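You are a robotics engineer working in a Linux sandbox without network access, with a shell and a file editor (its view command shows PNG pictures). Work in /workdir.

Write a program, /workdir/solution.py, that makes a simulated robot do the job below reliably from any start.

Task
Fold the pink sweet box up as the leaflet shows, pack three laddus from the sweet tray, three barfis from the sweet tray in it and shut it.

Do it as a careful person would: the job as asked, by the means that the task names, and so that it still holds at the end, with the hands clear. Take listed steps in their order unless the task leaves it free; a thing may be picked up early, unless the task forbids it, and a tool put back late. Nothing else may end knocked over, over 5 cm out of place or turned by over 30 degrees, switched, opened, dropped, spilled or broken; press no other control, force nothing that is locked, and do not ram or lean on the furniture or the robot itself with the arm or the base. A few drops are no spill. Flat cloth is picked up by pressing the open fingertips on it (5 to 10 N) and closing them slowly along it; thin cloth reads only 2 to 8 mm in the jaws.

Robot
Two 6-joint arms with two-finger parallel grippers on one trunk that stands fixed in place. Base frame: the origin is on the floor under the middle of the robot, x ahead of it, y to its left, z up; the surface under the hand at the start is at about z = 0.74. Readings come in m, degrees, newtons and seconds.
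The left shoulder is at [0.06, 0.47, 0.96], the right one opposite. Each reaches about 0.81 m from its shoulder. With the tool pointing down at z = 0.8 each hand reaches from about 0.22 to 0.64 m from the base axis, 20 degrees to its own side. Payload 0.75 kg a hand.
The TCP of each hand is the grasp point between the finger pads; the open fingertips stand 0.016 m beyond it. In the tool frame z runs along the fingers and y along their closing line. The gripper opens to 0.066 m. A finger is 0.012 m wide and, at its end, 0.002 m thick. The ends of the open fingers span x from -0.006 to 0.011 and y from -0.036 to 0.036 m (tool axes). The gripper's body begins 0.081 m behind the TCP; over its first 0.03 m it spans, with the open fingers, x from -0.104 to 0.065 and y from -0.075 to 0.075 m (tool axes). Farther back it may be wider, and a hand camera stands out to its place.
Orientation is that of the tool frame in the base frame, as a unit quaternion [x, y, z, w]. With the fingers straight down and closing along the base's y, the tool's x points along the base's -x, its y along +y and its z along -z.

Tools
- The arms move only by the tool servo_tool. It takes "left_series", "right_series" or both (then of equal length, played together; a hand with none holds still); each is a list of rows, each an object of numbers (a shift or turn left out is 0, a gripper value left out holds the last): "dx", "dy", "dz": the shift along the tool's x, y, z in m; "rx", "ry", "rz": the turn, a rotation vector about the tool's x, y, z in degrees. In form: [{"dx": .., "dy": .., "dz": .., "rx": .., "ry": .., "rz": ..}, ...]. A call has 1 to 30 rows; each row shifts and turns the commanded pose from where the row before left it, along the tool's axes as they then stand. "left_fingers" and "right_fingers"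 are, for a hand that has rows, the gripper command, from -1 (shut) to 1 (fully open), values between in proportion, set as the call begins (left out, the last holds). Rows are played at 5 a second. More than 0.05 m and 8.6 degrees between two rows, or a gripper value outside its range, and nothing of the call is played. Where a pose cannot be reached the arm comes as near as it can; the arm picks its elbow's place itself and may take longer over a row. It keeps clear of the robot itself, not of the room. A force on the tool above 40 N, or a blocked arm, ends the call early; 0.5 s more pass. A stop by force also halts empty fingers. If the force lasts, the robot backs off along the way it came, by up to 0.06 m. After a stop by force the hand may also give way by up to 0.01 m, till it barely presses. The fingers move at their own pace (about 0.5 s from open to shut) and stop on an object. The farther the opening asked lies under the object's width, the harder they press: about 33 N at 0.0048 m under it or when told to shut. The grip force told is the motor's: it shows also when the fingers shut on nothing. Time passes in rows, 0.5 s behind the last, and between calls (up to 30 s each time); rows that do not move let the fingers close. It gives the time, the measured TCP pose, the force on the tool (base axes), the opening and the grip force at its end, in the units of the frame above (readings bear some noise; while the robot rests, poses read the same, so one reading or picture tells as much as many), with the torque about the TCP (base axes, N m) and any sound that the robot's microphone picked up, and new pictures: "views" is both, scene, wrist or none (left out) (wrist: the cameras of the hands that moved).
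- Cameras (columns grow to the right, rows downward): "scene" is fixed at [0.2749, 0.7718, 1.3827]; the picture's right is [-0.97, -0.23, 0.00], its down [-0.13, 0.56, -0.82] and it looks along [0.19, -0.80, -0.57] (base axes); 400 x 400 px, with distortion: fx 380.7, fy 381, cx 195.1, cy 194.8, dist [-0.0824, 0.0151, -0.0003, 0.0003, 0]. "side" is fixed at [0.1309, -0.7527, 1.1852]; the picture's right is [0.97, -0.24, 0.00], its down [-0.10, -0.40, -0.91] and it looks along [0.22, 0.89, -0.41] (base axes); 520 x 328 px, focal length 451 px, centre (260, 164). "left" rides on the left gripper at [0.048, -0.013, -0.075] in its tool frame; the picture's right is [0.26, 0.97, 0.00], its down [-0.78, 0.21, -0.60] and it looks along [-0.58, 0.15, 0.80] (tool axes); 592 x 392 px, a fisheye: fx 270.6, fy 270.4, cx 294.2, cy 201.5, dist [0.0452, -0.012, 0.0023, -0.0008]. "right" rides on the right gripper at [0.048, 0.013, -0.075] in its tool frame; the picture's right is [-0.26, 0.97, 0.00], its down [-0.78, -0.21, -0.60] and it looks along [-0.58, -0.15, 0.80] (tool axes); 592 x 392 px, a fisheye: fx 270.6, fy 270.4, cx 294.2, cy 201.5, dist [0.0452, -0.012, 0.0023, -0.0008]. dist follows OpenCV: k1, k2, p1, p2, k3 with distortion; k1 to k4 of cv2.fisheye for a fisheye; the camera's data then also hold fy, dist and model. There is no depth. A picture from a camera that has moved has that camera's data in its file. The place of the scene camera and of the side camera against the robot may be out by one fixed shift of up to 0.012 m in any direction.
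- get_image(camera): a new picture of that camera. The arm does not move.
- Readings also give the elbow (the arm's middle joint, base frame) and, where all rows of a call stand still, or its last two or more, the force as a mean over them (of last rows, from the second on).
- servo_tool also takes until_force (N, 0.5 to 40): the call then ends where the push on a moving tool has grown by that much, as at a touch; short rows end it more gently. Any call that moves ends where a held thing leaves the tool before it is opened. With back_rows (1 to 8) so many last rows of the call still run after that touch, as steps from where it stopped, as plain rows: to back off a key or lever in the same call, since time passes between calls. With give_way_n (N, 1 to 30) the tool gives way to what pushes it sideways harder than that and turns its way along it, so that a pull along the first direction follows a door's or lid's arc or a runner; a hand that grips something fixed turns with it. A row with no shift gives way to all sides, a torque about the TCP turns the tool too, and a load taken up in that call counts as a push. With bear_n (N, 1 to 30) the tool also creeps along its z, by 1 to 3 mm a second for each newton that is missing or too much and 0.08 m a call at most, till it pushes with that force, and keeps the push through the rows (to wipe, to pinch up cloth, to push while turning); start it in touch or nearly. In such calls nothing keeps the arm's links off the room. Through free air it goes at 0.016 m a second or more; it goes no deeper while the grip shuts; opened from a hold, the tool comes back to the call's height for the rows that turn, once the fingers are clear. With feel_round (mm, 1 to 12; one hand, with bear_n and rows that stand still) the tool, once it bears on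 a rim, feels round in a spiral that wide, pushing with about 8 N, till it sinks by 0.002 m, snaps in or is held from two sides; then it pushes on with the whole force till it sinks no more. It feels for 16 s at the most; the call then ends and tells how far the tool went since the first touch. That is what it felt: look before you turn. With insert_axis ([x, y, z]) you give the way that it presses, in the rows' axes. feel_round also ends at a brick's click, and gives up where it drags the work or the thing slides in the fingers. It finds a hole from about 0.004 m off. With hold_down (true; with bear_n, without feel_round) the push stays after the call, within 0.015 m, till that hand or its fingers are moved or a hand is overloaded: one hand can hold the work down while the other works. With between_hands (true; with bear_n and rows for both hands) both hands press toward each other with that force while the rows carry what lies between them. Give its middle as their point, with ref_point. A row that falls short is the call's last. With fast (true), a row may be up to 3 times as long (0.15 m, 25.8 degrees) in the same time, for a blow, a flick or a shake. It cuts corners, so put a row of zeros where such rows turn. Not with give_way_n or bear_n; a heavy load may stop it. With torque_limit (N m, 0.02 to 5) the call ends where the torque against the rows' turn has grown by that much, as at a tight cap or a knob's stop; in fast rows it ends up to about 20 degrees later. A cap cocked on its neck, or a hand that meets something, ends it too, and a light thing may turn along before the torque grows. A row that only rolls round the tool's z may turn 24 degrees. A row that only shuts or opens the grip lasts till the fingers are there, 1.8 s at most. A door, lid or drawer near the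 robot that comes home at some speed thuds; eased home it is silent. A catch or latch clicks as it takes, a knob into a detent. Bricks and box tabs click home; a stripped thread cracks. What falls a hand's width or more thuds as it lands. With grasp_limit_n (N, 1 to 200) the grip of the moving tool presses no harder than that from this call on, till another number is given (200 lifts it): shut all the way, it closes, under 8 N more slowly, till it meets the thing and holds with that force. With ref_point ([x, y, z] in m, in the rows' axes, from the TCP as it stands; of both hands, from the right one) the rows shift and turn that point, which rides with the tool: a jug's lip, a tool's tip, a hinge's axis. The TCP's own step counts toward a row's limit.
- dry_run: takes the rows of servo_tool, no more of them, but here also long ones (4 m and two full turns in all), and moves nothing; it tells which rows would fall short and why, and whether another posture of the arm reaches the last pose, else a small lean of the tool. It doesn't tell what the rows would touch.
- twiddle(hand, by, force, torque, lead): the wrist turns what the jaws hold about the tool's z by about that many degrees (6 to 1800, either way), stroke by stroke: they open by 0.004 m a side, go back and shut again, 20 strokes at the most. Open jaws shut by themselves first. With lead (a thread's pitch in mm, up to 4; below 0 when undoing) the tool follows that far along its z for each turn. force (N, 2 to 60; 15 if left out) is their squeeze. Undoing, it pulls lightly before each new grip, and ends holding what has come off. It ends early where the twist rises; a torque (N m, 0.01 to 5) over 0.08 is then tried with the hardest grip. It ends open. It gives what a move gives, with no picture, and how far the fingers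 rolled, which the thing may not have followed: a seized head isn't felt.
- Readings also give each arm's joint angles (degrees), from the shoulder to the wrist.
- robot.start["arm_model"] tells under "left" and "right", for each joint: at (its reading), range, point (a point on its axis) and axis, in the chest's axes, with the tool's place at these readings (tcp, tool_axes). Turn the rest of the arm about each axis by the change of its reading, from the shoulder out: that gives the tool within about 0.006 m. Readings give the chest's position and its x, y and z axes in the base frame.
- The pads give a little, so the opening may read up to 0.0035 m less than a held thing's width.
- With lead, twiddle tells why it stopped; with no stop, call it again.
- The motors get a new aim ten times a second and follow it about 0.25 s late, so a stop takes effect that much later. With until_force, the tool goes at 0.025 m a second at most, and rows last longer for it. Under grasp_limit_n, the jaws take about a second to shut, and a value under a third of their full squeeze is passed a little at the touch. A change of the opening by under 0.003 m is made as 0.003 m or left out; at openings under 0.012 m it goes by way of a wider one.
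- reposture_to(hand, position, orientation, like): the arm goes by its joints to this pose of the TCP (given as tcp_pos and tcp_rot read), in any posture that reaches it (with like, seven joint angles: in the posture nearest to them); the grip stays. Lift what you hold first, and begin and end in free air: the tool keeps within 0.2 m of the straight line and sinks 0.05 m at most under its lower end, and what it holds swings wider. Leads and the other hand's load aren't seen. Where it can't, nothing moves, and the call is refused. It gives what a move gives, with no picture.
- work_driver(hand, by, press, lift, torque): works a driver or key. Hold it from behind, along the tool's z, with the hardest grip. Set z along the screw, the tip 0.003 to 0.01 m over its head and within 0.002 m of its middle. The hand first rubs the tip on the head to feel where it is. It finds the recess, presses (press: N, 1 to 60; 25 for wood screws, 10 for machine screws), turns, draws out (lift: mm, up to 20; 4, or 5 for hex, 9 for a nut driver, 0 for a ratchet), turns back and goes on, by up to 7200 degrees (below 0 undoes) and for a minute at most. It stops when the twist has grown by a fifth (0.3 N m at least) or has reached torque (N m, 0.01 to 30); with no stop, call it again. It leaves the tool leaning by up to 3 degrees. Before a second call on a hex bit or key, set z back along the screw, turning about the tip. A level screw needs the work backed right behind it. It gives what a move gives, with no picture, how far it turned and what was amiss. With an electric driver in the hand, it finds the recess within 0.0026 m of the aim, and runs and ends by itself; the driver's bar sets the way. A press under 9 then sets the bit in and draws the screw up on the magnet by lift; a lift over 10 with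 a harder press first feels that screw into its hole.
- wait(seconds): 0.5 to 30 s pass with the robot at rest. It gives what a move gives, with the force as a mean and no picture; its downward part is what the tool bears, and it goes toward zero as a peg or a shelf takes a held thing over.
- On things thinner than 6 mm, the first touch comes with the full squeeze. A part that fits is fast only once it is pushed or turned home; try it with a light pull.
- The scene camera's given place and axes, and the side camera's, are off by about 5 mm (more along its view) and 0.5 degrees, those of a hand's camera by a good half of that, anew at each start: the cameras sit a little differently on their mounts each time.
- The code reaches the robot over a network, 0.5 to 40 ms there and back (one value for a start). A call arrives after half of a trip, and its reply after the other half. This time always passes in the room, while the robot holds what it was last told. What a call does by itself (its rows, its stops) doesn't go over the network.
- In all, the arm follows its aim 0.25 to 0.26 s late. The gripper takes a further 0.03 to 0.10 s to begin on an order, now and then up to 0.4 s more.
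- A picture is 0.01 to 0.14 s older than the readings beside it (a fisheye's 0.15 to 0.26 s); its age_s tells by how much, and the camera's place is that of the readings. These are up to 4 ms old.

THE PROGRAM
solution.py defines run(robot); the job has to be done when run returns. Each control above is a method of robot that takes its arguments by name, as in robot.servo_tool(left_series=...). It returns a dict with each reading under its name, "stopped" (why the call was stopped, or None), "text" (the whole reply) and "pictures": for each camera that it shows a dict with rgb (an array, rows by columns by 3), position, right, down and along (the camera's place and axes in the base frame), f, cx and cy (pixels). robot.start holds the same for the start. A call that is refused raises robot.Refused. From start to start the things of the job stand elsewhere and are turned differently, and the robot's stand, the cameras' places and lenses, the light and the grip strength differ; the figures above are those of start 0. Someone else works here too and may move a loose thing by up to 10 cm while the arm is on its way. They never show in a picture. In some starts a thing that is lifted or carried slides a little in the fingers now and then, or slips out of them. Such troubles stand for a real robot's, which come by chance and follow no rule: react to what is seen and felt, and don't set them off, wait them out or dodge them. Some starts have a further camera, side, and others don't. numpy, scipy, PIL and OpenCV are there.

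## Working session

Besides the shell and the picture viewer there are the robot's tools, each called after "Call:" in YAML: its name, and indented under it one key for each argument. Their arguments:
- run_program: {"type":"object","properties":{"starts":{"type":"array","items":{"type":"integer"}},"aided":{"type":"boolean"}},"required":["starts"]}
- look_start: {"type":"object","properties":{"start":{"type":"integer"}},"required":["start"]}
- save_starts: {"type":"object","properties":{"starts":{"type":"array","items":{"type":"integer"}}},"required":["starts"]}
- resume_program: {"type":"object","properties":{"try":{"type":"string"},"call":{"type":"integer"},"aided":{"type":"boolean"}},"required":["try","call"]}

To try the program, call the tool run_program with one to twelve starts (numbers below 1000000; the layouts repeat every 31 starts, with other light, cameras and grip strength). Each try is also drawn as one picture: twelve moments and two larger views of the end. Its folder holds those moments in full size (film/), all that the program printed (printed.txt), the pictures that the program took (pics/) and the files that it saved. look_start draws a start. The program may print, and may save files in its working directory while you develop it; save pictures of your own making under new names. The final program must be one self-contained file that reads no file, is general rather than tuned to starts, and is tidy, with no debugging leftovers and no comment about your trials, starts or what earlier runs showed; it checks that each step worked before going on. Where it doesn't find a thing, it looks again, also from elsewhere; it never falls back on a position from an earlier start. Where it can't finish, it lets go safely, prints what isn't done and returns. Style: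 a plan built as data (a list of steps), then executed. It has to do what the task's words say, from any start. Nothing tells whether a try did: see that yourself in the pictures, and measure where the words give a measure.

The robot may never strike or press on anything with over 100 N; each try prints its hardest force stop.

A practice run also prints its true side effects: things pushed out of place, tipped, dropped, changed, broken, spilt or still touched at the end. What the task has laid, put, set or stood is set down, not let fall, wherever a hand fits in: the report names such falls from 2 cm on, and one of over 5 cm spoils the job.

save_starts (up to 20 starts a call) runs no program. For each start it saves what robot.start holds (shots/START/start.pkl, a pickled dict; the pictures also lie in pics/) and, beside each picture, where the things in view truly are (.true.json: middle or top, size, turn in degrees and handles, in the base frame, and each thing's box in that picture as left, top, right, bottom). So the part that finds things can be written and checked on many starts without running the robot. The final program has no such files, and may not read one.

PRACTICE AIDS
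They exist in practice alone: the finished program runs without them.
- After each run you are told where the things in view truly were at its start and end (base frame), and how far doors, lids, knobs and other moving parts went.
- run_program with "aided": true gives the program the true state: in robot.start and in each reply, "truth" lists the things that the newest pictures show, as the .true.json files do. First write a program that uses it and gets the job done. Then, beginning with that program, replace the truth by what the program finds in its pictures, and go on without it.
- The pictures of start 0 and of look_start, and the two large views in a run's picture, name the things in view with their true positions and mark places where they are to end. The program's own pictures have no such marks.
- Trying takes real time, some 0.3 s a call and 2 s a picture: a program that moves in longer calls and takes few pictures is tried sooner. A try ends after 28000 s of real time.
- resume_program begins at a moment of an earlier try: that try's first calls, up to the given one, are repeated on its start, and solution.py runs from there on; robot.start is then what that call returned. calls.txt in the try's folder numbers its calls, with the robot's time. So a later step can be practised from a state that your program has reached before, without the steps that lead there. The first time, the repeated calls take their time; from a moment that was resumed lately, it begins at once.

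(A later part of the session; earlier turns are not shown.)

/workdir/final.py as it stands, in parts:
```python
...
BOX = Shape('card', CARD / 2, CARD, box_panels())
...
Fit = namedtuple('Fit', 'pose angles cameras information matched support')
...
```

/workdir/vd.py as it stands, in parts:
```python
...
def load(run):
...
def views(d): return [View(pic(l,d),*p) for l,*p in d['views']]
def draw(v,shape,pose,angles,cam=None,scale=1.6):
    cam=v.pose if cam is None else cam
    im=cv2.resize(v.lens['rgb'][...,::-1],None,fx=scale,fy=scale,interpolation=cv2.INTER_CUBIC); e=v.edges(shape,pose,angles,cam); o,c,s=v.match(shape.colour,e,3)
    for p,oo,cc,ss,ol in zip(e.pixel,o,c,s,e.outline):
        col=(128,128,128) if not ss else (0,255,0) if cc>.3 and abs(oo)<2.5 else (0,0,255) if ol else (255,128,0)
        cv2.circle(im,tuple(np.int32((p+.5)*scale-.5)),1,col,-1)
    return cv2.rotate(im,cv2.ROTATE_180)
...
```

Call:
resume_program:
  try: "058_start0"
  call: 206
  aided: true

```text
start 0: the program ran to its end; ended at 570 s after 40 calls; force stops 0; side effects: none; picture: runs/064_start0/film.png
truly, at the start (base frame, m): pink sweet box middle [0.381, 0.105, 0.741], turned -58.0 degrees; laddu middle [0.314, -0.228, 0.76], turned -97.0 degrees; pink sweet box inside top [0.383, 0.106, 0.743], turned -58.0 degrees; laddu middle [0.464, -0.22, 0.76], turned -177.0 degrees; laddu middle [0.389, -0.224, 0.76], turned -137.0 degrees; barfi middle [0.46, -0.144, 0.754], turned 89.0 degrees; barfi middle [0.385, -0.148, 0.754], turned 94.0 degrees; barfi middle [0.31, -0.152, 0.754], turned 99.0 degrees; sweet tray middle [0.387, -0.186, 0.747], turned 93.0 degrees; pink sweet box front wall middle [0.304, 0.056, 0.741], turned to -0.0 degrees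 (shut 90.0, open 0.0); pink sweet box wall top middle [0.282, 0.043, 0.741], turned to -0.0 degrees (shut 90.0, open 0.0); pink sweet box inner wall middle [0.26, 0.029, 0.741], turned to 0.0 degrees (shut 90.0, open 0.0); pink sweet box left front ear middle [0.241, 0.152, 0.741], turned to -0.0 degrees (shut 90.0, open 0.0); pink sweet box left side middle [0.321, 0.202, 0.741], turned to 0.0 degrees (shut 90.0, open 0.0); pink sweet box right front ear middle [0.362, -0.041, 0.741], turned to -0.0 degrees (shut 90.0, open 0.0); pink sweet box right side middle [0.442, 0.008, 0.741], turned to 0.0 degrees (shut 90.0, open 0.0)
truly, at the end (base frame, m): pink sweet box middle [0.357, 0.03, 0.742], turned -28.0 degrees; laddu middle [0.312, -0.226, 0.76], turned -98.0 degrees; pink sweet box inside top [0.358, 0.031, 0.743], turned -28.0 degrees; laddu middle [0.462, -0.222, 0.76], turned -179.0 degrees; laddu middle [0.387, -0.224, 0.76], turned -138.0 degrees; barfi middle [0.46, -0.146, 0.754], turned 88.0 degrees; barfi middle [0.385, -0.148, 0.754], turned 93.0 degrees; barfi middle [0.31, -0.15, 0.754], turned 98.0 degrees; pink sweet box inner wall middle [0.322, -0.037, 0.791], turned to 66.5 degrees (shut 90.0, open 0.0); pink sweet box wall top middle [0.311, -0.055, 0.78], turned to 43.2 degrees (shut 90.0, open 0.0); pink sweet box front wall middle [0.318, -0.044, 0.759], turned to 51.9 degrees (shut 90.0, open 0.0); pink sweet box right front ear middle [0.383, -0.063, 0.767], turned to 82.6 degrees (shut 90.0, open 0.0); pink sweet box left front ear middle [0.267, 0.001, 0.767], turned to 84.6 degrees (shut 90.0, open 0.0); pink sweet box left lid wing middle [0.352, 0.238, 0.742], turned to 0.3 degrees (shut 90.0, open 0.0); pink sweet box left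 back ear middle [0.33, 0.13, 0.767], turned to 67.8 degrees (shut 90.0, open 0.0); pink sweet box right side middle [0.44, -0.015, 0.764], turned to 82.9 degrees (shut 90.0, open 0.0)
truly, parts that move: pink sweet box front wall turns from 90 (shut) to 0 (open) degrees: -0 at the start, -0 to 90.6 on the way, 51.9 at the end; pink sweet box wall top turns from 90 (shut) to 0 (open) degrees: -0 at the start, -0 to 69.7 on the way, 43.2 at the end; pink sweet box inner wall turns from 90 (shut) to 0 (open) degrees: 0 at the start, 0 to 112.4 on the way, 66.5 at the end; pink sweet box left front ear turns from 90 (shut) to 0 (open) degrees: -0 at the start, -0 to 90.5 on the way, 84.6 at the end; pink sweet box left side turns from 90 (shut) to 0 (open) degrees: 0 at the start, 0 to 92 on the way, 88.1 at the end; pink sweet box right front ear turns from 90 (shut) to 0 (open) degrees: -0 at the start, -0 to 94.5 on the way, 82.6 at the end; pink sweet box right side turns from 90 (shut) to 0 (open) degrees: 0 at the start, 0 to 88.3 on the way, 82.9 at the end; pink sweet box left back ear turns from 90 (shut) to 0 (open) degrees: 73.3 at the start, 67.7 to 73.3 on the way, 67.8 at the end
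Could not fold up the front wall and roll it in: a pose is out of reach.
Not done: fold up the front wall and roll it in; fold up the back wall; fold the lid's flaps; pack laddu number 1; pack laddu number 2; pack laddu number 3; pack barfi number 1; pack barfi number 2; pack barfi number 3; shut the box; put the tray back
```

```bash
cd /workdir && tail -n +31 $(./last)/log.txt | cut -c1-180
```

```text
232 546s fold_front>lock_front L4 e-0.2,-1.1,0.8 F1,-0,1 o0.0/26  
233 548s fold_front>lock_front R3 e-2.3,-1.7,-1.1 F0,6,4 o8.5/11 [342,49,742,-26] 
234 550s fold_front>lock_front L8 e0.6,-0.6,5.8 F0,1,26 o0.0/26  in110 top70 {'left hand out of reach, approa': "row 8 (row 8: the arm would meet the robot's body; short by 0.003 m
!! TROUBLE a pose is out of reach fold_front>lock_front
235 551s stand_back>renew [342,48,742,-26] 
236 551s stand_back>renew [342,48,742,-27] 
237 552s stand_back L2 e-0.1,-0.2,0.5 F0,0,2 o0.0/26  
238 553s stand_back>let_go L2 e0.0,-0.1,0.6 F-1,1,1 o0.0/26  
239 554s stand_back>let_go L3 e0.6,0.1,-0.8 F3,-3,-0 o0.0/26  
240 555s stand_back R2 e0.2,-0.4,-0.3 F0,4,0 o8.5/11 [342,47,742,-27] 
241 562s stand_back>let_go R2 e0.0,-2.3,0.2 F0,1,-0 o27.4/4 [337,38,742,-27] in97 fr88 top56 sL88 
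242 563s stand_back>let_go R3 e-0.2,-2.7,-4.2 F-0,0,-2 o19.2/2 [359,30,783,-27,t10] in108 top58 {'stopped': 'stopped in row 3 (right hand): the held thing left the tool; the comman
243 564s stand_back>let_go>renew [359,30,784,-27,t10] 
244 564s stand_back>let_go>renew [359,31,785,-27,t10] 
245 568s inspect>watch L18 e-0.2,0.2,0.3 F3,0,0 o65.9/0 R18 e-1.1,-1.2,-2.1 F2,2,-1 o65.9/0 [357,30,742,-28] in66 top43 fr52 feR83 feL85 sR83 
   fit_box (349,16,-28.5) err -8.3,-13.8,-0.5 m284 s0.56 0.1s
246 570s check>inspect>watch L3 e-1.5,-1.1,0.8 F3,-0,0 o65.9/0 R3 e-0.5,-0.5,-1.0 F-0,2,-1 o65.9/0  
   fit_box (358,33,-28.5) err 1.4,2.9,-0.5 m523 s0.91 fr 51/51.9 top 44/43.2 in 67/66.5 1.3s
END 246 570s cpu 4 {'fr': 52, 'top': 43, 'in': 66, 'feL': 85, 'sL': 88, 'feR': 83, 'sR': 83, 'beL': 68, 'wL': 0, 'bk': 0, 'lid': 0, 'beR': 76, 'tk': 0, 'wR': 0}
```

```bash
cd /workdir && sed -n 22,33p $(./last)/log.txt | cut -c1-180; python vd.py 064 231; grep -n "234 " -A0 runs/064_start0/log.txt | cut -c1-400
```

```text
224 534s fold_front>roll_front R2 e4.9,-2.9,-6.1 F-1,-3,4 o26.6/1  in101 fr88 top58 sR87 
225 535s fold_front>roll_front R1 e3.8,-4.3,-8.7 F-1,-3,2 o22.9/0 [348,131,741,-22] in104 top63 
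226 536s fold_front>roll_front R5 e-0.5,-6.4,-13.1 F-1,-0,-1 o8.1/33 [344,128,742,-24] fr90 in112 top68 sR88 
227 537s fold_front>roll_front>let_go L2 e-0.1,1.5,1.0 F-0,0,-2 o24.8/0 [344,127,742,-24] beL68 
228 538s fold_front>roll_front>let_go L3 e-1.7,1.4,0.4 F0,0,-2 o24.8/0  
229 541s fold_front R10 e-3.7,-0.0,-1.1 F-0,2,2 o8.1/33 [341,51,742,-26] 
230 544s fold_front>lock_front>hover>swing L12 e0.1,0.2,0.9 F-1,2,0 o0.0/26 [342,50,742,-26] beR76 
    sight_box (340,50,-26.3) moved -4.7,0.5,1.7 err -1.7,0.5,-0.3 m115 s0.58
231 545s fold_front>lock_front>hover L3 e-0.2,0.8,0.6 F-2,2,0 o0.0/26 [342,49,741,-26] 
232 546s fold_front>lock_front L4 e-0.2,-1.1,0.8 F1,-0,1 o0.0/26  
233 548s fold_front>lock_front R3 e-2.3,-1.7,-1.1 F0,6,4 o8.5/11 [342,49,742,-26] 
234 550s fold_front>lock_front L8 e0.6,-0.6,5.8 F0,1,26 o0.0/26  in110 top70 {'left hand out of reach, approa': "row 8 (row 8: the arm would meet the robot's body; short by 0.003 m
33:234 550s fold_front>lock_front L8 e0.6,-0.6,5.8 F0,1,26 o0.0/26  in110 top70 {'left hand out of reach, approa': "row 8 (row 8: the arm would meet the robot's body; short by 0.003 m and 0.0 degrees)"}Traceback (most recent call last):
  File "/workdir/vd.py", line 39, in <module>
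    D=load(sys.argv[1]); show([[d for d in D if d['n']==int(n) and 'fit' in d][-1] for n in sys.argv[2:]])
                               ~~~~~~~~~~~~~~~~~~~~~~~~~~~~~~~~~~~~~~~~~~~~~~~^^^^
IndexError: list index out of range
```

View /workdir/v/m.png

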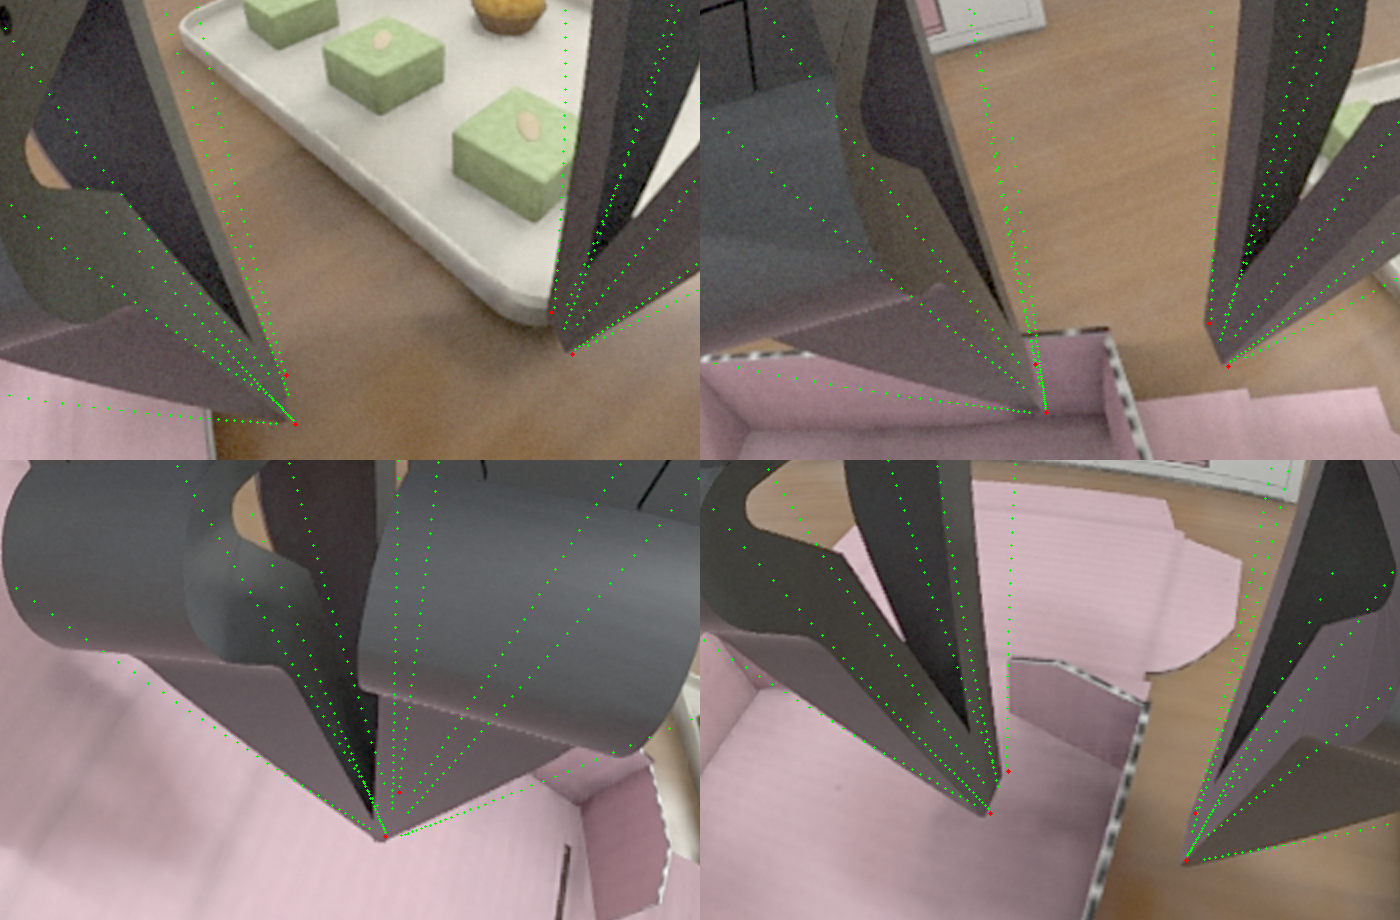

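```bash
cd /workdir && python - <<'E'
from vd import *
D=load('064'); d=[d for d in D if d['n']==230][-1]; fit=Fit(*d['fit']); v=views(d)[0]
a=draw(v,BOX,fit.pose,fit.angles,fit.cameras[0],1.7)
cv2.imwrite('v/m.png',a)
E
ls runs/064_start0/film
```

```text
00_504s.png
01_504s.png
02_531s.png
03_531s.png
04_531s.png
05_531s.png
06_561s.png
07_561s.png
08_561s.png
09_561s.png
10_570s.png
11_570s.png
```

View /workdir/v/m.png

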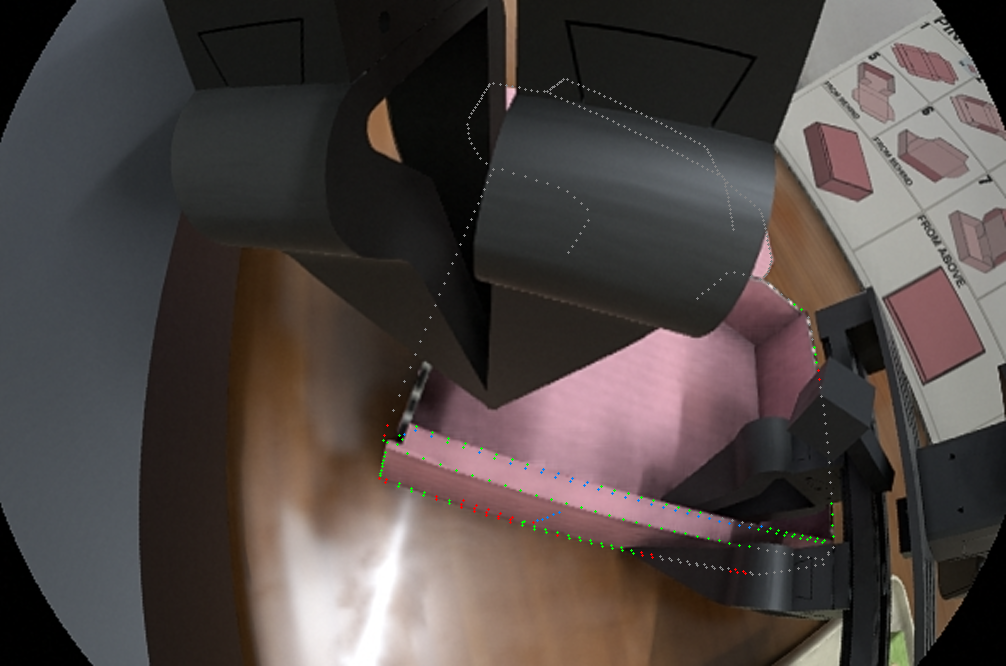

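```bash
cd /workdir && ls && wc -l src/*.py && cat stub build && cat src/h_folding.py
```

```text
__pycache__
body.py
build
cal1.py
cal2.py
cam.py
core.py
d4.py
d5.py
dall.py
dall.txt
dev.py
dry.py
dry2.py
ed.py
exp
final.py
go
kin.py
last
lg
log.txt
mont.py
old
old2
ops.py
pics
plot.py
raw.pkl
runs
shots
sm
solution.py
src
st
start0
state.pkl
states
stub
t1.py
tr.py
v
vd.py
vis.py
x1.py
zoom.py
  132 src/a_geometry.py
  118 src/b_arm.py
  127 src/c_shapes.py
  307 src/d_vision.py
  188 src/e_motion.py
  162 src/f_looking.py
  138 src/g_shifting.py
  397 src/h_folding.py
  171 src/i_packing.py
  117 src/j_plan.py
 1857 total
#!/bin/bash
cd /workdir; ./build
cat > solution.py <<E
import sys; sys.path.insert(0,'/workdir')
import dev
def run(robot): dev.main(robot,$1)
E
#!/bin/bash
cd /workdir; python - <<'P'
import glob
open('final.py','w').write('\n\n'.join(open(f).read() for f in sorted(glob.glob('src/*.py'))))
P
# --------------------------------------------------------------------------------------- folding

ROLL_X = 15


def on_blank(panel_frame, x, y, off=0):
    return put(panel_frame, mm(x, y, off))


def pin(job, hand, place, attitude):
    """Holds the box down with the shut fingers on its base."""
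    axes = leaning(*attitude)
    hand.point = low_corner(axes)
    hover(job, hand, hand.at(axes, mm(*place, 73)), 0)
    hand.through([hand.at(axes, mm(*place, 3.3))])
    hand.stay(3, push=-UP * 18)


def lift_edge(job, hand, name, axes, edge, outward):
    """A fingertip slides over the table to a flat panel's edge and takes it up by friction."""
    force, top = 11, 41
    hand.through([hand.at(axes, edge + outward * 0.007 + UP * 0.012)], 0.02, free=True)
    places = ([edge + outward * 0.006 + UP * MM * height for height in (6, 3, 0.5, 0, 0)]
              + [edge + outward * MM * distance for distance in (4.5, 3, 1.5, 0, 0, 0)])
    pushes = [-UP * down for down in (0, 0, 0, 3, 7)] + [
        -outward * inward - UP * 6 for inward in np.linspace(0, force + 2, 7)[1:]]
    hand.move([hand.at(axes, place) for place in places], push=pushes)
    centre, axis = BOX.crease(name, FLAT)
    touch, angles = put(hand.pose(), hand.point), np.r_[0, 2, np.arange(4.5, top, 3)]
    hand.move([hand.at(rotation(axis * 0.6 * angle) @ axes, put(about(centre, axis, angle), touch))
               for angle in angles],
              push=[rotation(axis * angle) @ (UP * 2 * ramp(angle, 0, 10) - outward * force)
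                    for angle in angles])
    held = length(hand.miss()) < 0.008
    hand.through([hand.at(axes, put(hand.goal(), hand.point) + outward * 0.012)], push=NO_PUSH)
    return held


def fold_side(job, side, pin_place, pin_attitude):
    """Lifts a side by its edge, then gets a finger behind it and bends it well past upright."""
    hand, helper, name = job.hands[side], job.hands[OTHER[side]], f'{side} side'
    outward, opening, depth, top = X * hand.sign, 0.04, 0.010, 140
    axes, edge = leaning(-90, 9 * hand.sign), mm(136.5 * hand.sign, 0, 0)
    centre, axis = BOX.crease(name, FLAT)

    def behind(angle, radius=0.045):
        return centre + rotation(axis * angle) @ (outward * radius - UP * CARD / 2)

    def under(angle):
        return np.maximum(behind(angle) - UP * depth, [-1, -1, 0])

    pin(job, helper, pin_place, pin_attitude)
    hand.point = low_corner(axes, np.sign(axes[:, 1] @ outward), opening)
    hover(job, hand, hand.at(axes, edge + outward * 0.007 + UP * 0.06), opening)
    rest = max(job.angles[name], 14)
    if job.angles[name] < 10:
        any(lift_edge(job, hand, name, axes, edge, outward) for _ in range(3))
    hand.through([hand.at(axes, under(rest) + outward * 0.008)], 0.005)
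    hand.through([hand.at(axes, under(rest))], 0.004)
    angles = np.arange(rest, 90, 6)
    hand.move([hand.at(axes, under(angle)) for angle in angles],
              push=[rotation(axis * angle) @ (UP * 3 - outward * 4 * cos(angle)) for angle in angles])
    axes = leaning(-90, 25 * hand.sign)
    hand.through([hand.at(axes, behind(angle, 0.035)) for angle in np.linspace(90, top, 9)],
                 push=rotation(axis * top) @ UP * 4)
    job.wait(12)
    hand.through([hand.at(axes, behind(angle, 0.038)) for angle in np.arange(top - 10, 64, -12)],
                 push=NO_PUSH)
    job.angles[name] = 83
    hand.rise(0.05)
    helper.rise(0.08)


def touching(panel, panel_frame, pose, surface, off):
    """This pose, shifted along the panel's normal till the surface is `off` from its outer face."""
    points = put(inverse(panel_frame) @ pose, surface)
    depth = max(points[panel.outside(points) < 0, 2], default=0)
    return shifted(pose, -panel_frame[:3, 2] * (CARD / 2 + depth + off))


def fold_ear(job, side, end, pin_place, pin_attitude, first_lean, last_lean, most_spin, radius):
    """The flat inside of a finger, turning with the ear, bends it well past square."""
    hand, helper = job.hands[side], job.hands[OTHER[side]]
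    name, wall, toward = f'{side} {end} ear', f'{side} side', 1 if end == 'back' else -1
    opening, top, standing = 0.045, 148, job.angles[wall]
    finger = np.sign(leaning(-90)[0, 1] * hand.sign)

    def pose(angle, off=0.0):
        lean = np.add(first_lean, np.subtract(last_lean, first_lean) * ramp(angle, 40, 110))
        axes = leaning(-90 + hand.sign * toward * min(angle, most_spin), *lean)
        wall_angle = np.interp(angle, [0, 50, 90, 150], [standing, min(standing, 84), min(standing, 82), 74])
        ear = job.panel(name, **{wall: wall_angle, name: angle})
        place = on_blank(ear, hand.sign * (99.5 + 8 * ramp(angle, 40, 90)), toward * (65.7 + radius))
        return touching(BOX.panels[name], ear, hand.at(axes, place), finger_surface(finger, opening), off)

    pin(job, helper, pin_place, pin_attitude)
    hand.point = tip(finger, opening)
    hover(job, hand, shifted(pose(0, 0.010), job.panel(wall)[:3, 0] * hand.sign * 0.06), opening)
    hand.through([pose(0, 0.008)])
    for angles in ((0, 15, 30), (45, 60, 75, 90), np.linspace(105, top, 4)):
        hand.through([pose(angle) for angle in angles])
    job.wait(8)
    hand.through([pose(angle, 0.003) for angle in np.arange(top - 15, 69, -15)], 0.012)
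    job.angles.update({name: 84, wall: 73})
    hand.rise(0.055)
    helper.rise(0.08)


def square_side(job, side):
    wall = f'{side} side'
    take_wall(job, job.left, wall, wall_pose(wall, -90))
    job.angles[wall] = 84
    job.left.let_go(0.025, 0.06)


def tip_over(job, hand, name, top):
    """Tips the held box over a crease, so that the table bends the panel beyond it."""
    centre, axis = BOX.crease(name, job.angles)
    held, angles = hand.goal(), np.linspace(0, top, 11)
    hand.point = put(inverse(held), centre + axis * (axis @ (held[:3, 3] - centre)))
    path = [about(centre, axis, -angle) @ held for angle in angles]
    hand.move(path, push=[-UP * 6 * ramp(angle, 0, 8) for angle in angles])
    job.wait(8)
    hand.move(path[::-1], push=NO_PUSH)
    hand.point = tip()


def crease_front(job):
    """Creases the front wall far enough for a finger to get under it."""
    hand, ear = job.right, job.panel('right front ear')
    across = ear[:3, 2]
    down = unit(across * across[2] - UP)
    hand.point = tip()
    pose = hand.at(np.c_[np.cross(across, down), across, down], on_blank(ear, 112, -92))
    hover(job, hand, shifted(pose, -down * 0.06), 0.035)
    hand.through([pose], 0.012)
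    hand.grip(0.001, 0.006)
    tip_over(job, hand, 'front', 32)
    job.angles['front'] = 15
    hand.let_go(0.025, 0.06)


def on_inner(job, front, top, inner, radius):
    """A place on the face of the inner wall that the fingers push on."""
    return on_blank(job.panel('inner', front=front, top=top, inner=inner), ROLL_X, -120.8 - radius, -1.4)


def raise_flat_front(job, hand, finger):
    """The inner finger gets under the end of the flat strip and lays it over the ears."""
    opening, rest = 0.054, job.angles['front']

    def pose(front, top, inner, back=0.0):
        total, depth = front + top + inner, 0.015
        axes = leaning(180, 0, np.interp(total, [15, 45, 180], [-4, -12, -15]))
        if total < 104:
            point = tip(finger, opening) + Y * finger * finger_thickness(depth) - UP * depth
            return at(axes, on_inner(job, front, top, inner, 44) - Y * back, point)
        place = on_inner(job, front, top, inner, np.interp(total, [104, 150], [29, 31]))
        return at(axes, place - mm(0, sin(total), cos(total)) * 1.5, tip(finger, opening + 0.003))

    hand.point = tip(finger, opening)
    hover(job, hand, shifted(pose(rest, 0, 0, 0.014), UP * 0.04), opening)
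    hand.through([pose(rest, 0, 0, 0.012)])
    hand.through([pose(*angles) for angles in np.linspace((rest, 0, 0), (92, 42, 14), 13)], 0.008, push=Y * 3)
    hand.through([pose(*angles) for angles in np.linspace((91, 42, 14), (91, 70, 22), 4)[1:]], 0.008,
                 push=Y * 3 - UP * 5)


def raise_curled_front(job, hand, finger):
    """The outer finger pushes up a front wall that has sprung back from an earlier roll."""
    def pose(front, off=0.0, lean=-30):
        return hand.at(leaning(180, 0, lean), on_blank(job.panel('front', front=front), ROLL_X, -102, -1.4 - off))

    hand.point, rest = tip(-finger, WIDE_OPEN), job.angles['front']
    hover(job, hand, pose(rest, 8) @ frame(origin=-UP * 0.06), WIDE_OPEN)
    hand.through([pose(rest, 8)], free=True)
    hand.through([pose(front) for front in np.linspace(rest, 88, 5)], 0.008)
    hand.through([pose(88, 2, -24)], opening=0.052)


def roll_front(job):
    """Raises the front wall, rolls the inner wall over the ears and keeps both pinched.

    The left hand holds the left side upright meanwhile, as a stop for the wall.
    """
    hand, finger = job.right, np.sign(leaning(180)[1, 1])
    take_wall(job, job.left, 'left side', at(leaning(-90, 3, 32), mm(-91, 25, WALL_GRIP_HEIGHT), tip()))
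    job.angles['left side'] = 90
    job.left.stay(2, push=-UP * 12)
    (raise_flat_front if job.angles['inner'] < 25 else raise_curled_front)(job, hand, finger)
    for total in (190, 205, 220, 235, 247):
        top, lean = np.interp(total, [180, 225], [70, 90]), np.interp(total, [200, 262], [-15, 0])
        place = on_inner(job, 90, top, total - 90 - top, np.interp(total, [180, 240], [31, 33]))
        opening = (place[1] + 0.0704) / cos(lean)
        hand.point = tip(finger, opening)
        hand.through([hand.at(leaning(180, 0, lean), place)], 0.006, opening=opening,
                     push=-UP * np.interp(total, [190, 235], [7, 10]))
    hand.point = tip()
    hand.move([hand.at(leaning(180), mm(ROLL_X, FRONT_WALL_MIDDLE, 20))] * 5, opening=0)
    hand.check_hold(0.005, 0.012)
    job.angles.update({'front': 90, 'top': 70, 'inner': 110, 'left side': 88, 'right side': 88,
                       'left front ear': 89, 'right front ear': 89})
    job.left.let_go(0.025, 0.06)


def lock_front(job):
    """While the right hand holds the rolled wall lightly, the left one presses its tabs home."""
    left, right, axes = job.left, job.right, leaning(-90, -18, 0)
    left.point, job.sounds = tip(), ''
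    hover(job, left, left.at(axes, mm(-74, -63.5, 90)), 0)
    left.through([left.at(axes, mm(-74, -63.5, 56))], free=True)
    right.stay(3, opening=0, grasp_limit_n=10)
    left.move([left.at(axes, mm(-74, -63.5, 47))] * 8, push=-UP * 24)
    right.stay(3, opening=0.05, grasp_limit_n=200)
    if 'click' not in job.sounds:
        left.stay(4, push=-UP * 29)
    right.let_go(0.05, 0.07)
    job.wait(3)
    job.angles.update(top=88, inner=92)
    left.rise(0.05)


def fold_front(job, site):
    """Rolls the front wall, takes the box by it to where both hands have room, and locks it."""
    hand = job.right
    roll_front(job)
    x, y, z = put(hand.pose(), hand.point) / MM
    job.box = job.box @ frame(origin=mm(0, y - FRONT_WALL_MIDDLE, 0))
    route = line(job.box, site, 0.008, 2.5)
    hand.move([job.local(place) @ hand.at(leaning(180, lean), mm(x, FRONT_WALL_MIDDLE, z))
               for place, lean in zip(route, 22 * ramp(np.linspace(0, 1, len(route)), 0.4, 1))])
    job.box = site
    lock_front(job)


def crease_back(job):
    take_wall(job, job.left, 'front', wall_pose('front', 180))
    tip_over(job, job.left, 'back', 94)
    job.angles['back'] = 43
    job.left.let_go(0.035, 0.06)


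def in_plane(panel_frame, direction, flip):
    """Axes of a hand that pinches this panel, its fingers along that direction of the blank."""
    along, across = panel_frame[:3, :3] @ [cos(direction), sin(direction), 0], panel_frame[:3, 2] * flip
    return np.c_[np.cross(across, along), across, along]


def clasp(job, hand, name, place, direction, flip, opening, back, look=False):
    """Pinches a raised panel from its edge."""
    panel = job.panel(name)
    hand.point = tip()
    pose = hand.at(in_plane(panel, direction, flip), on_blank(panel, *place))
    if look:
        hover(job, hand, pose @ frame(origin=-UP * back), opening)
    else:
        hand.swing(pose @ frame(origin=-UP * back), opening=opening)
    hand.through([pose], 0.012, free=True)
    hand.grip(0.001, 0.008)


def lid_hold(job, hand):
    return inverse(job.panel('lid')) @ hand.pose()


def follow_lid(job, hand, hold):
    """Takes the lid's place from the hand that holds it."""
    hand.check_hold(0.001)
    job.box = job.box @ hand.pose() @ inverse(hold) @ inverse(job.panel('lid'))


def raise_lid(job):
    """Creases the lid, which then stands about upright; the left hand keeps hold of it."""
    hand = job.left
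    clasp(job, hand, 'lid', (-68, 196), -33, 1, 0.05, 0.06, look=True)
    hold, start, top = lid_hold(job, hand), (job.angles['back'], job.angles['lid']), (78, 64)

    def path(first, last, count):
        return [job.panel('lid', back=back, lid=lid) @ hold for back, lid in np.linspace(first, last, count)]

    hand.through(path(start, top, 14), push=-UP * 3)
    job.wait(8)
    hand.through(path(top, (50, 34), 8), push=NO_PUSH)
    job.angles.update(back=42, lid=42)
    follow_lid(job, hand, hold)
    return hold


def bend_flap(job, hand, name, place, direction, flip):
    """Pinches a flap of the held lid and turns it square; it springs back about half way."""
    top, start = 95, job.angles[name]
    clasp(job, hand, name, place, direction, flip, 0.035, 0.05)
    (centre, axis), held = BOX.crease(name, job.angles), hand.goal()
    hand.move([about(centre, axis, angle - start) @ held for angle in np.linspace(start, top, 21)[1:]])
    job.wait(5)
    job.angles[name] = 55
    hand.move([about(centre, axis, angle - start) @ held for angle in np.linspace(top, 55, 7)[1:]])
    hand.let_go(0.025, 0.05)


def flatten_wing(job, hand):
    """With one finger behind the lid, the other folds the bent wing flat on it; the hand keeps hold."""
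    name, lid, radius, opening = f'{hand.name} wing', job.panel('lid'), 0.027, 0.05
    finger, inside, outward = hand.sign, lid[:3, 2], lid[:3, 0] * hand.sign
    axes = in_plane(lid, 90 + 105 * hand.sign, finger)
    crease = on_blank(lid, 86.8 * hand.sign, 180)

    def pose(angle, opening, off=0.0):
        along = outward * cos(angle) + inside * sin(angle)
        behind = outward * sin(angle) - inside * cos(angle)
        place = crease + along * radius + behind * (CARD / 2 + off) + outward * 0.0013
        return at(axes, place, tip(finger, opening))

    start = job.angles[name] - 15
    hand.point = tip(finger, opening)
    hand.swing(pose(start, opening, 0.004) @ frame(origin=-UP * 0.04), opening=opening)
    hand.through([pose(start, opening, 0.006)], 0.012, free=True)
    hand.through([pose(angle, opening) for angle in np.linspace(start, 100, 6)], push=-outward * 5)
    for angle in (120, 140):
        opening = radius * sin(angle) + 0.006
        hand.point = tip(finger, opening)
        hand.through([pose(angle, opening)], 0.004, opening=opening, push=-outward * 5 * sin(angle))
    hand.point = tip()
    hand.through([hand.at(axes, crease - outward * 0.019 + inside * CARD / 2)] * 4, 0.004,
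                 opening=0, push=NO_PUSH)
    job.angles[name] = 172
    job.play({each: Move([each.pose()] * 2, None, NO_PUSH) for each in job.hands.values()})


def fold_flaps(job):
    """The hands take turns at holding the lid, while the other one folds its flaps."""
    left, right = job.left, job.right
    hold = raise_lid(job)
    for name, place, direction, flip in (('tuck', (48, 258), 202, -1), ('right wing', (104, 192), 236, 1)):
        if job.angles[name] < 35:
            bend_flap(job, right, name, place, direction, flip)
            follow_lid(job, left, hold)
    flatten_wing(job, right)
    follow_lid(job, left, hold)
    hold = lid_hold(job, right)
    left.let_go(0.04, 0.06)
    follow_lid(job, right, hold)
    bend_flap(job, left, 'left wing', (-104, 192), -60, -1)
    follow_lid(job, right, hold)
    flatten_wing(job, left)
    right.let_go(0.06, 0.07)
    job.wait(4)
    left.let_go(0.06, 0.07)
    job.angles.update({'left wing': 100, 'right wing': 100})


def stop_front(job, hand):
    """Sets both fingertips against the front wall."""
    axes = leaning(90, 0, -30)
    hand.point = tip() + X * 0.005
    hover(job, hand, hand.at(axes, mm(0, -90, 70)), 0.06)
    hand.through([hand.at(axes, mm(0, -80, 22)), hand.at(axes, mm(0, -71, 22))], free=True)


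def shut_lid(job):
    """The left hand lays the lid down, one finger behind the back wall; the right one guides the tuck in."""
    left, right, opening = job.left, job.right, 0.064
    finger = -np.sign(leaning(180)[1, 1])

    def on_lid(back, lid, off=0.0):
        place = on_blank(job.panel('lid', back=back, lid=lid), 0, 169, -2.4 - off)
        lean = np.degrees(np.arccos(np.clip((0.0704 - place[1]) / opening, -1, 1)))
        return left.at(leaning(180, 0, min(lean, 50)), place)

    def on_tuck(lid, tuck, off=0.0):
        flap = job.panel('tuck', back=88, lid=lid, tuck=tuck)
        return right.at(leaning(90, 0, -33), on_blank(flap, 0, 264, -1.4 - off))

    stop_front(job, right)
    left.point = tip(finger, opening)
    start, tuck, tucked = (job.angles['back'], job.angles['lid']), job.angles['tuck'], 110
    hover(job, left, shifted(on_lid(*start, 30), UP * 0.04), opening)
    left.through([on_lid(*start, 8)], free=True)
    for states in (np.linspace(start, (70, 46), 5), np.linspace((75, 46), (88, 62), 6)):
        inward = job.panel('lid', back=states[-1][0], lid=states[-1][1])[:3, 2]
        left.through([on_lid(*state) for state in states], push=inward * 4)
    job.angles.update(back=88, lid=62)
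    right.through([shifted(right.goal(), -Y * 0.03), shifted(on_tuck(62, tuck - 10, 10), -Y * 0.03),
                   on_tuck(62, tuck - 10, 6)], 0.012, opening=0.05, free=True)
    job.play({right: Move(right.straight([on_tuck(62, angle) for angle in np.linspace(tuck, tucked, 7)]),
                          None, Y * 4),
              left: Move([left.goal()] * 6, None, -Y * 4 - UP)})
    for angles in ((66, 70, 74), (77.5, 81)):
        job.play({right: Move([on_tuck(angle, tucked) for angle in angles]),
                  left: Move([on_lid(88, angle) for angle in angles], None, -Y * 4 - UP * 3)})
    job.play({right: Move(right.straight([shifted(right.goal(), mm(0, -25, 10))]), None, NO_PUSH),
              left: Move([left.goal()] * 3, None, -UP * 5)})
    left.move([on_lid(90, angle) for angle in (83, 86, 88, 90, 90)], push=-UP * 14)
    job.wait(5)
    job.angles.update({'back': 88, 'lid': 93, 'tuck': 87, 'left back ear': 88, 'right back ear': 88})
    left.rise(0.06)
    right.rise(0.04)
```

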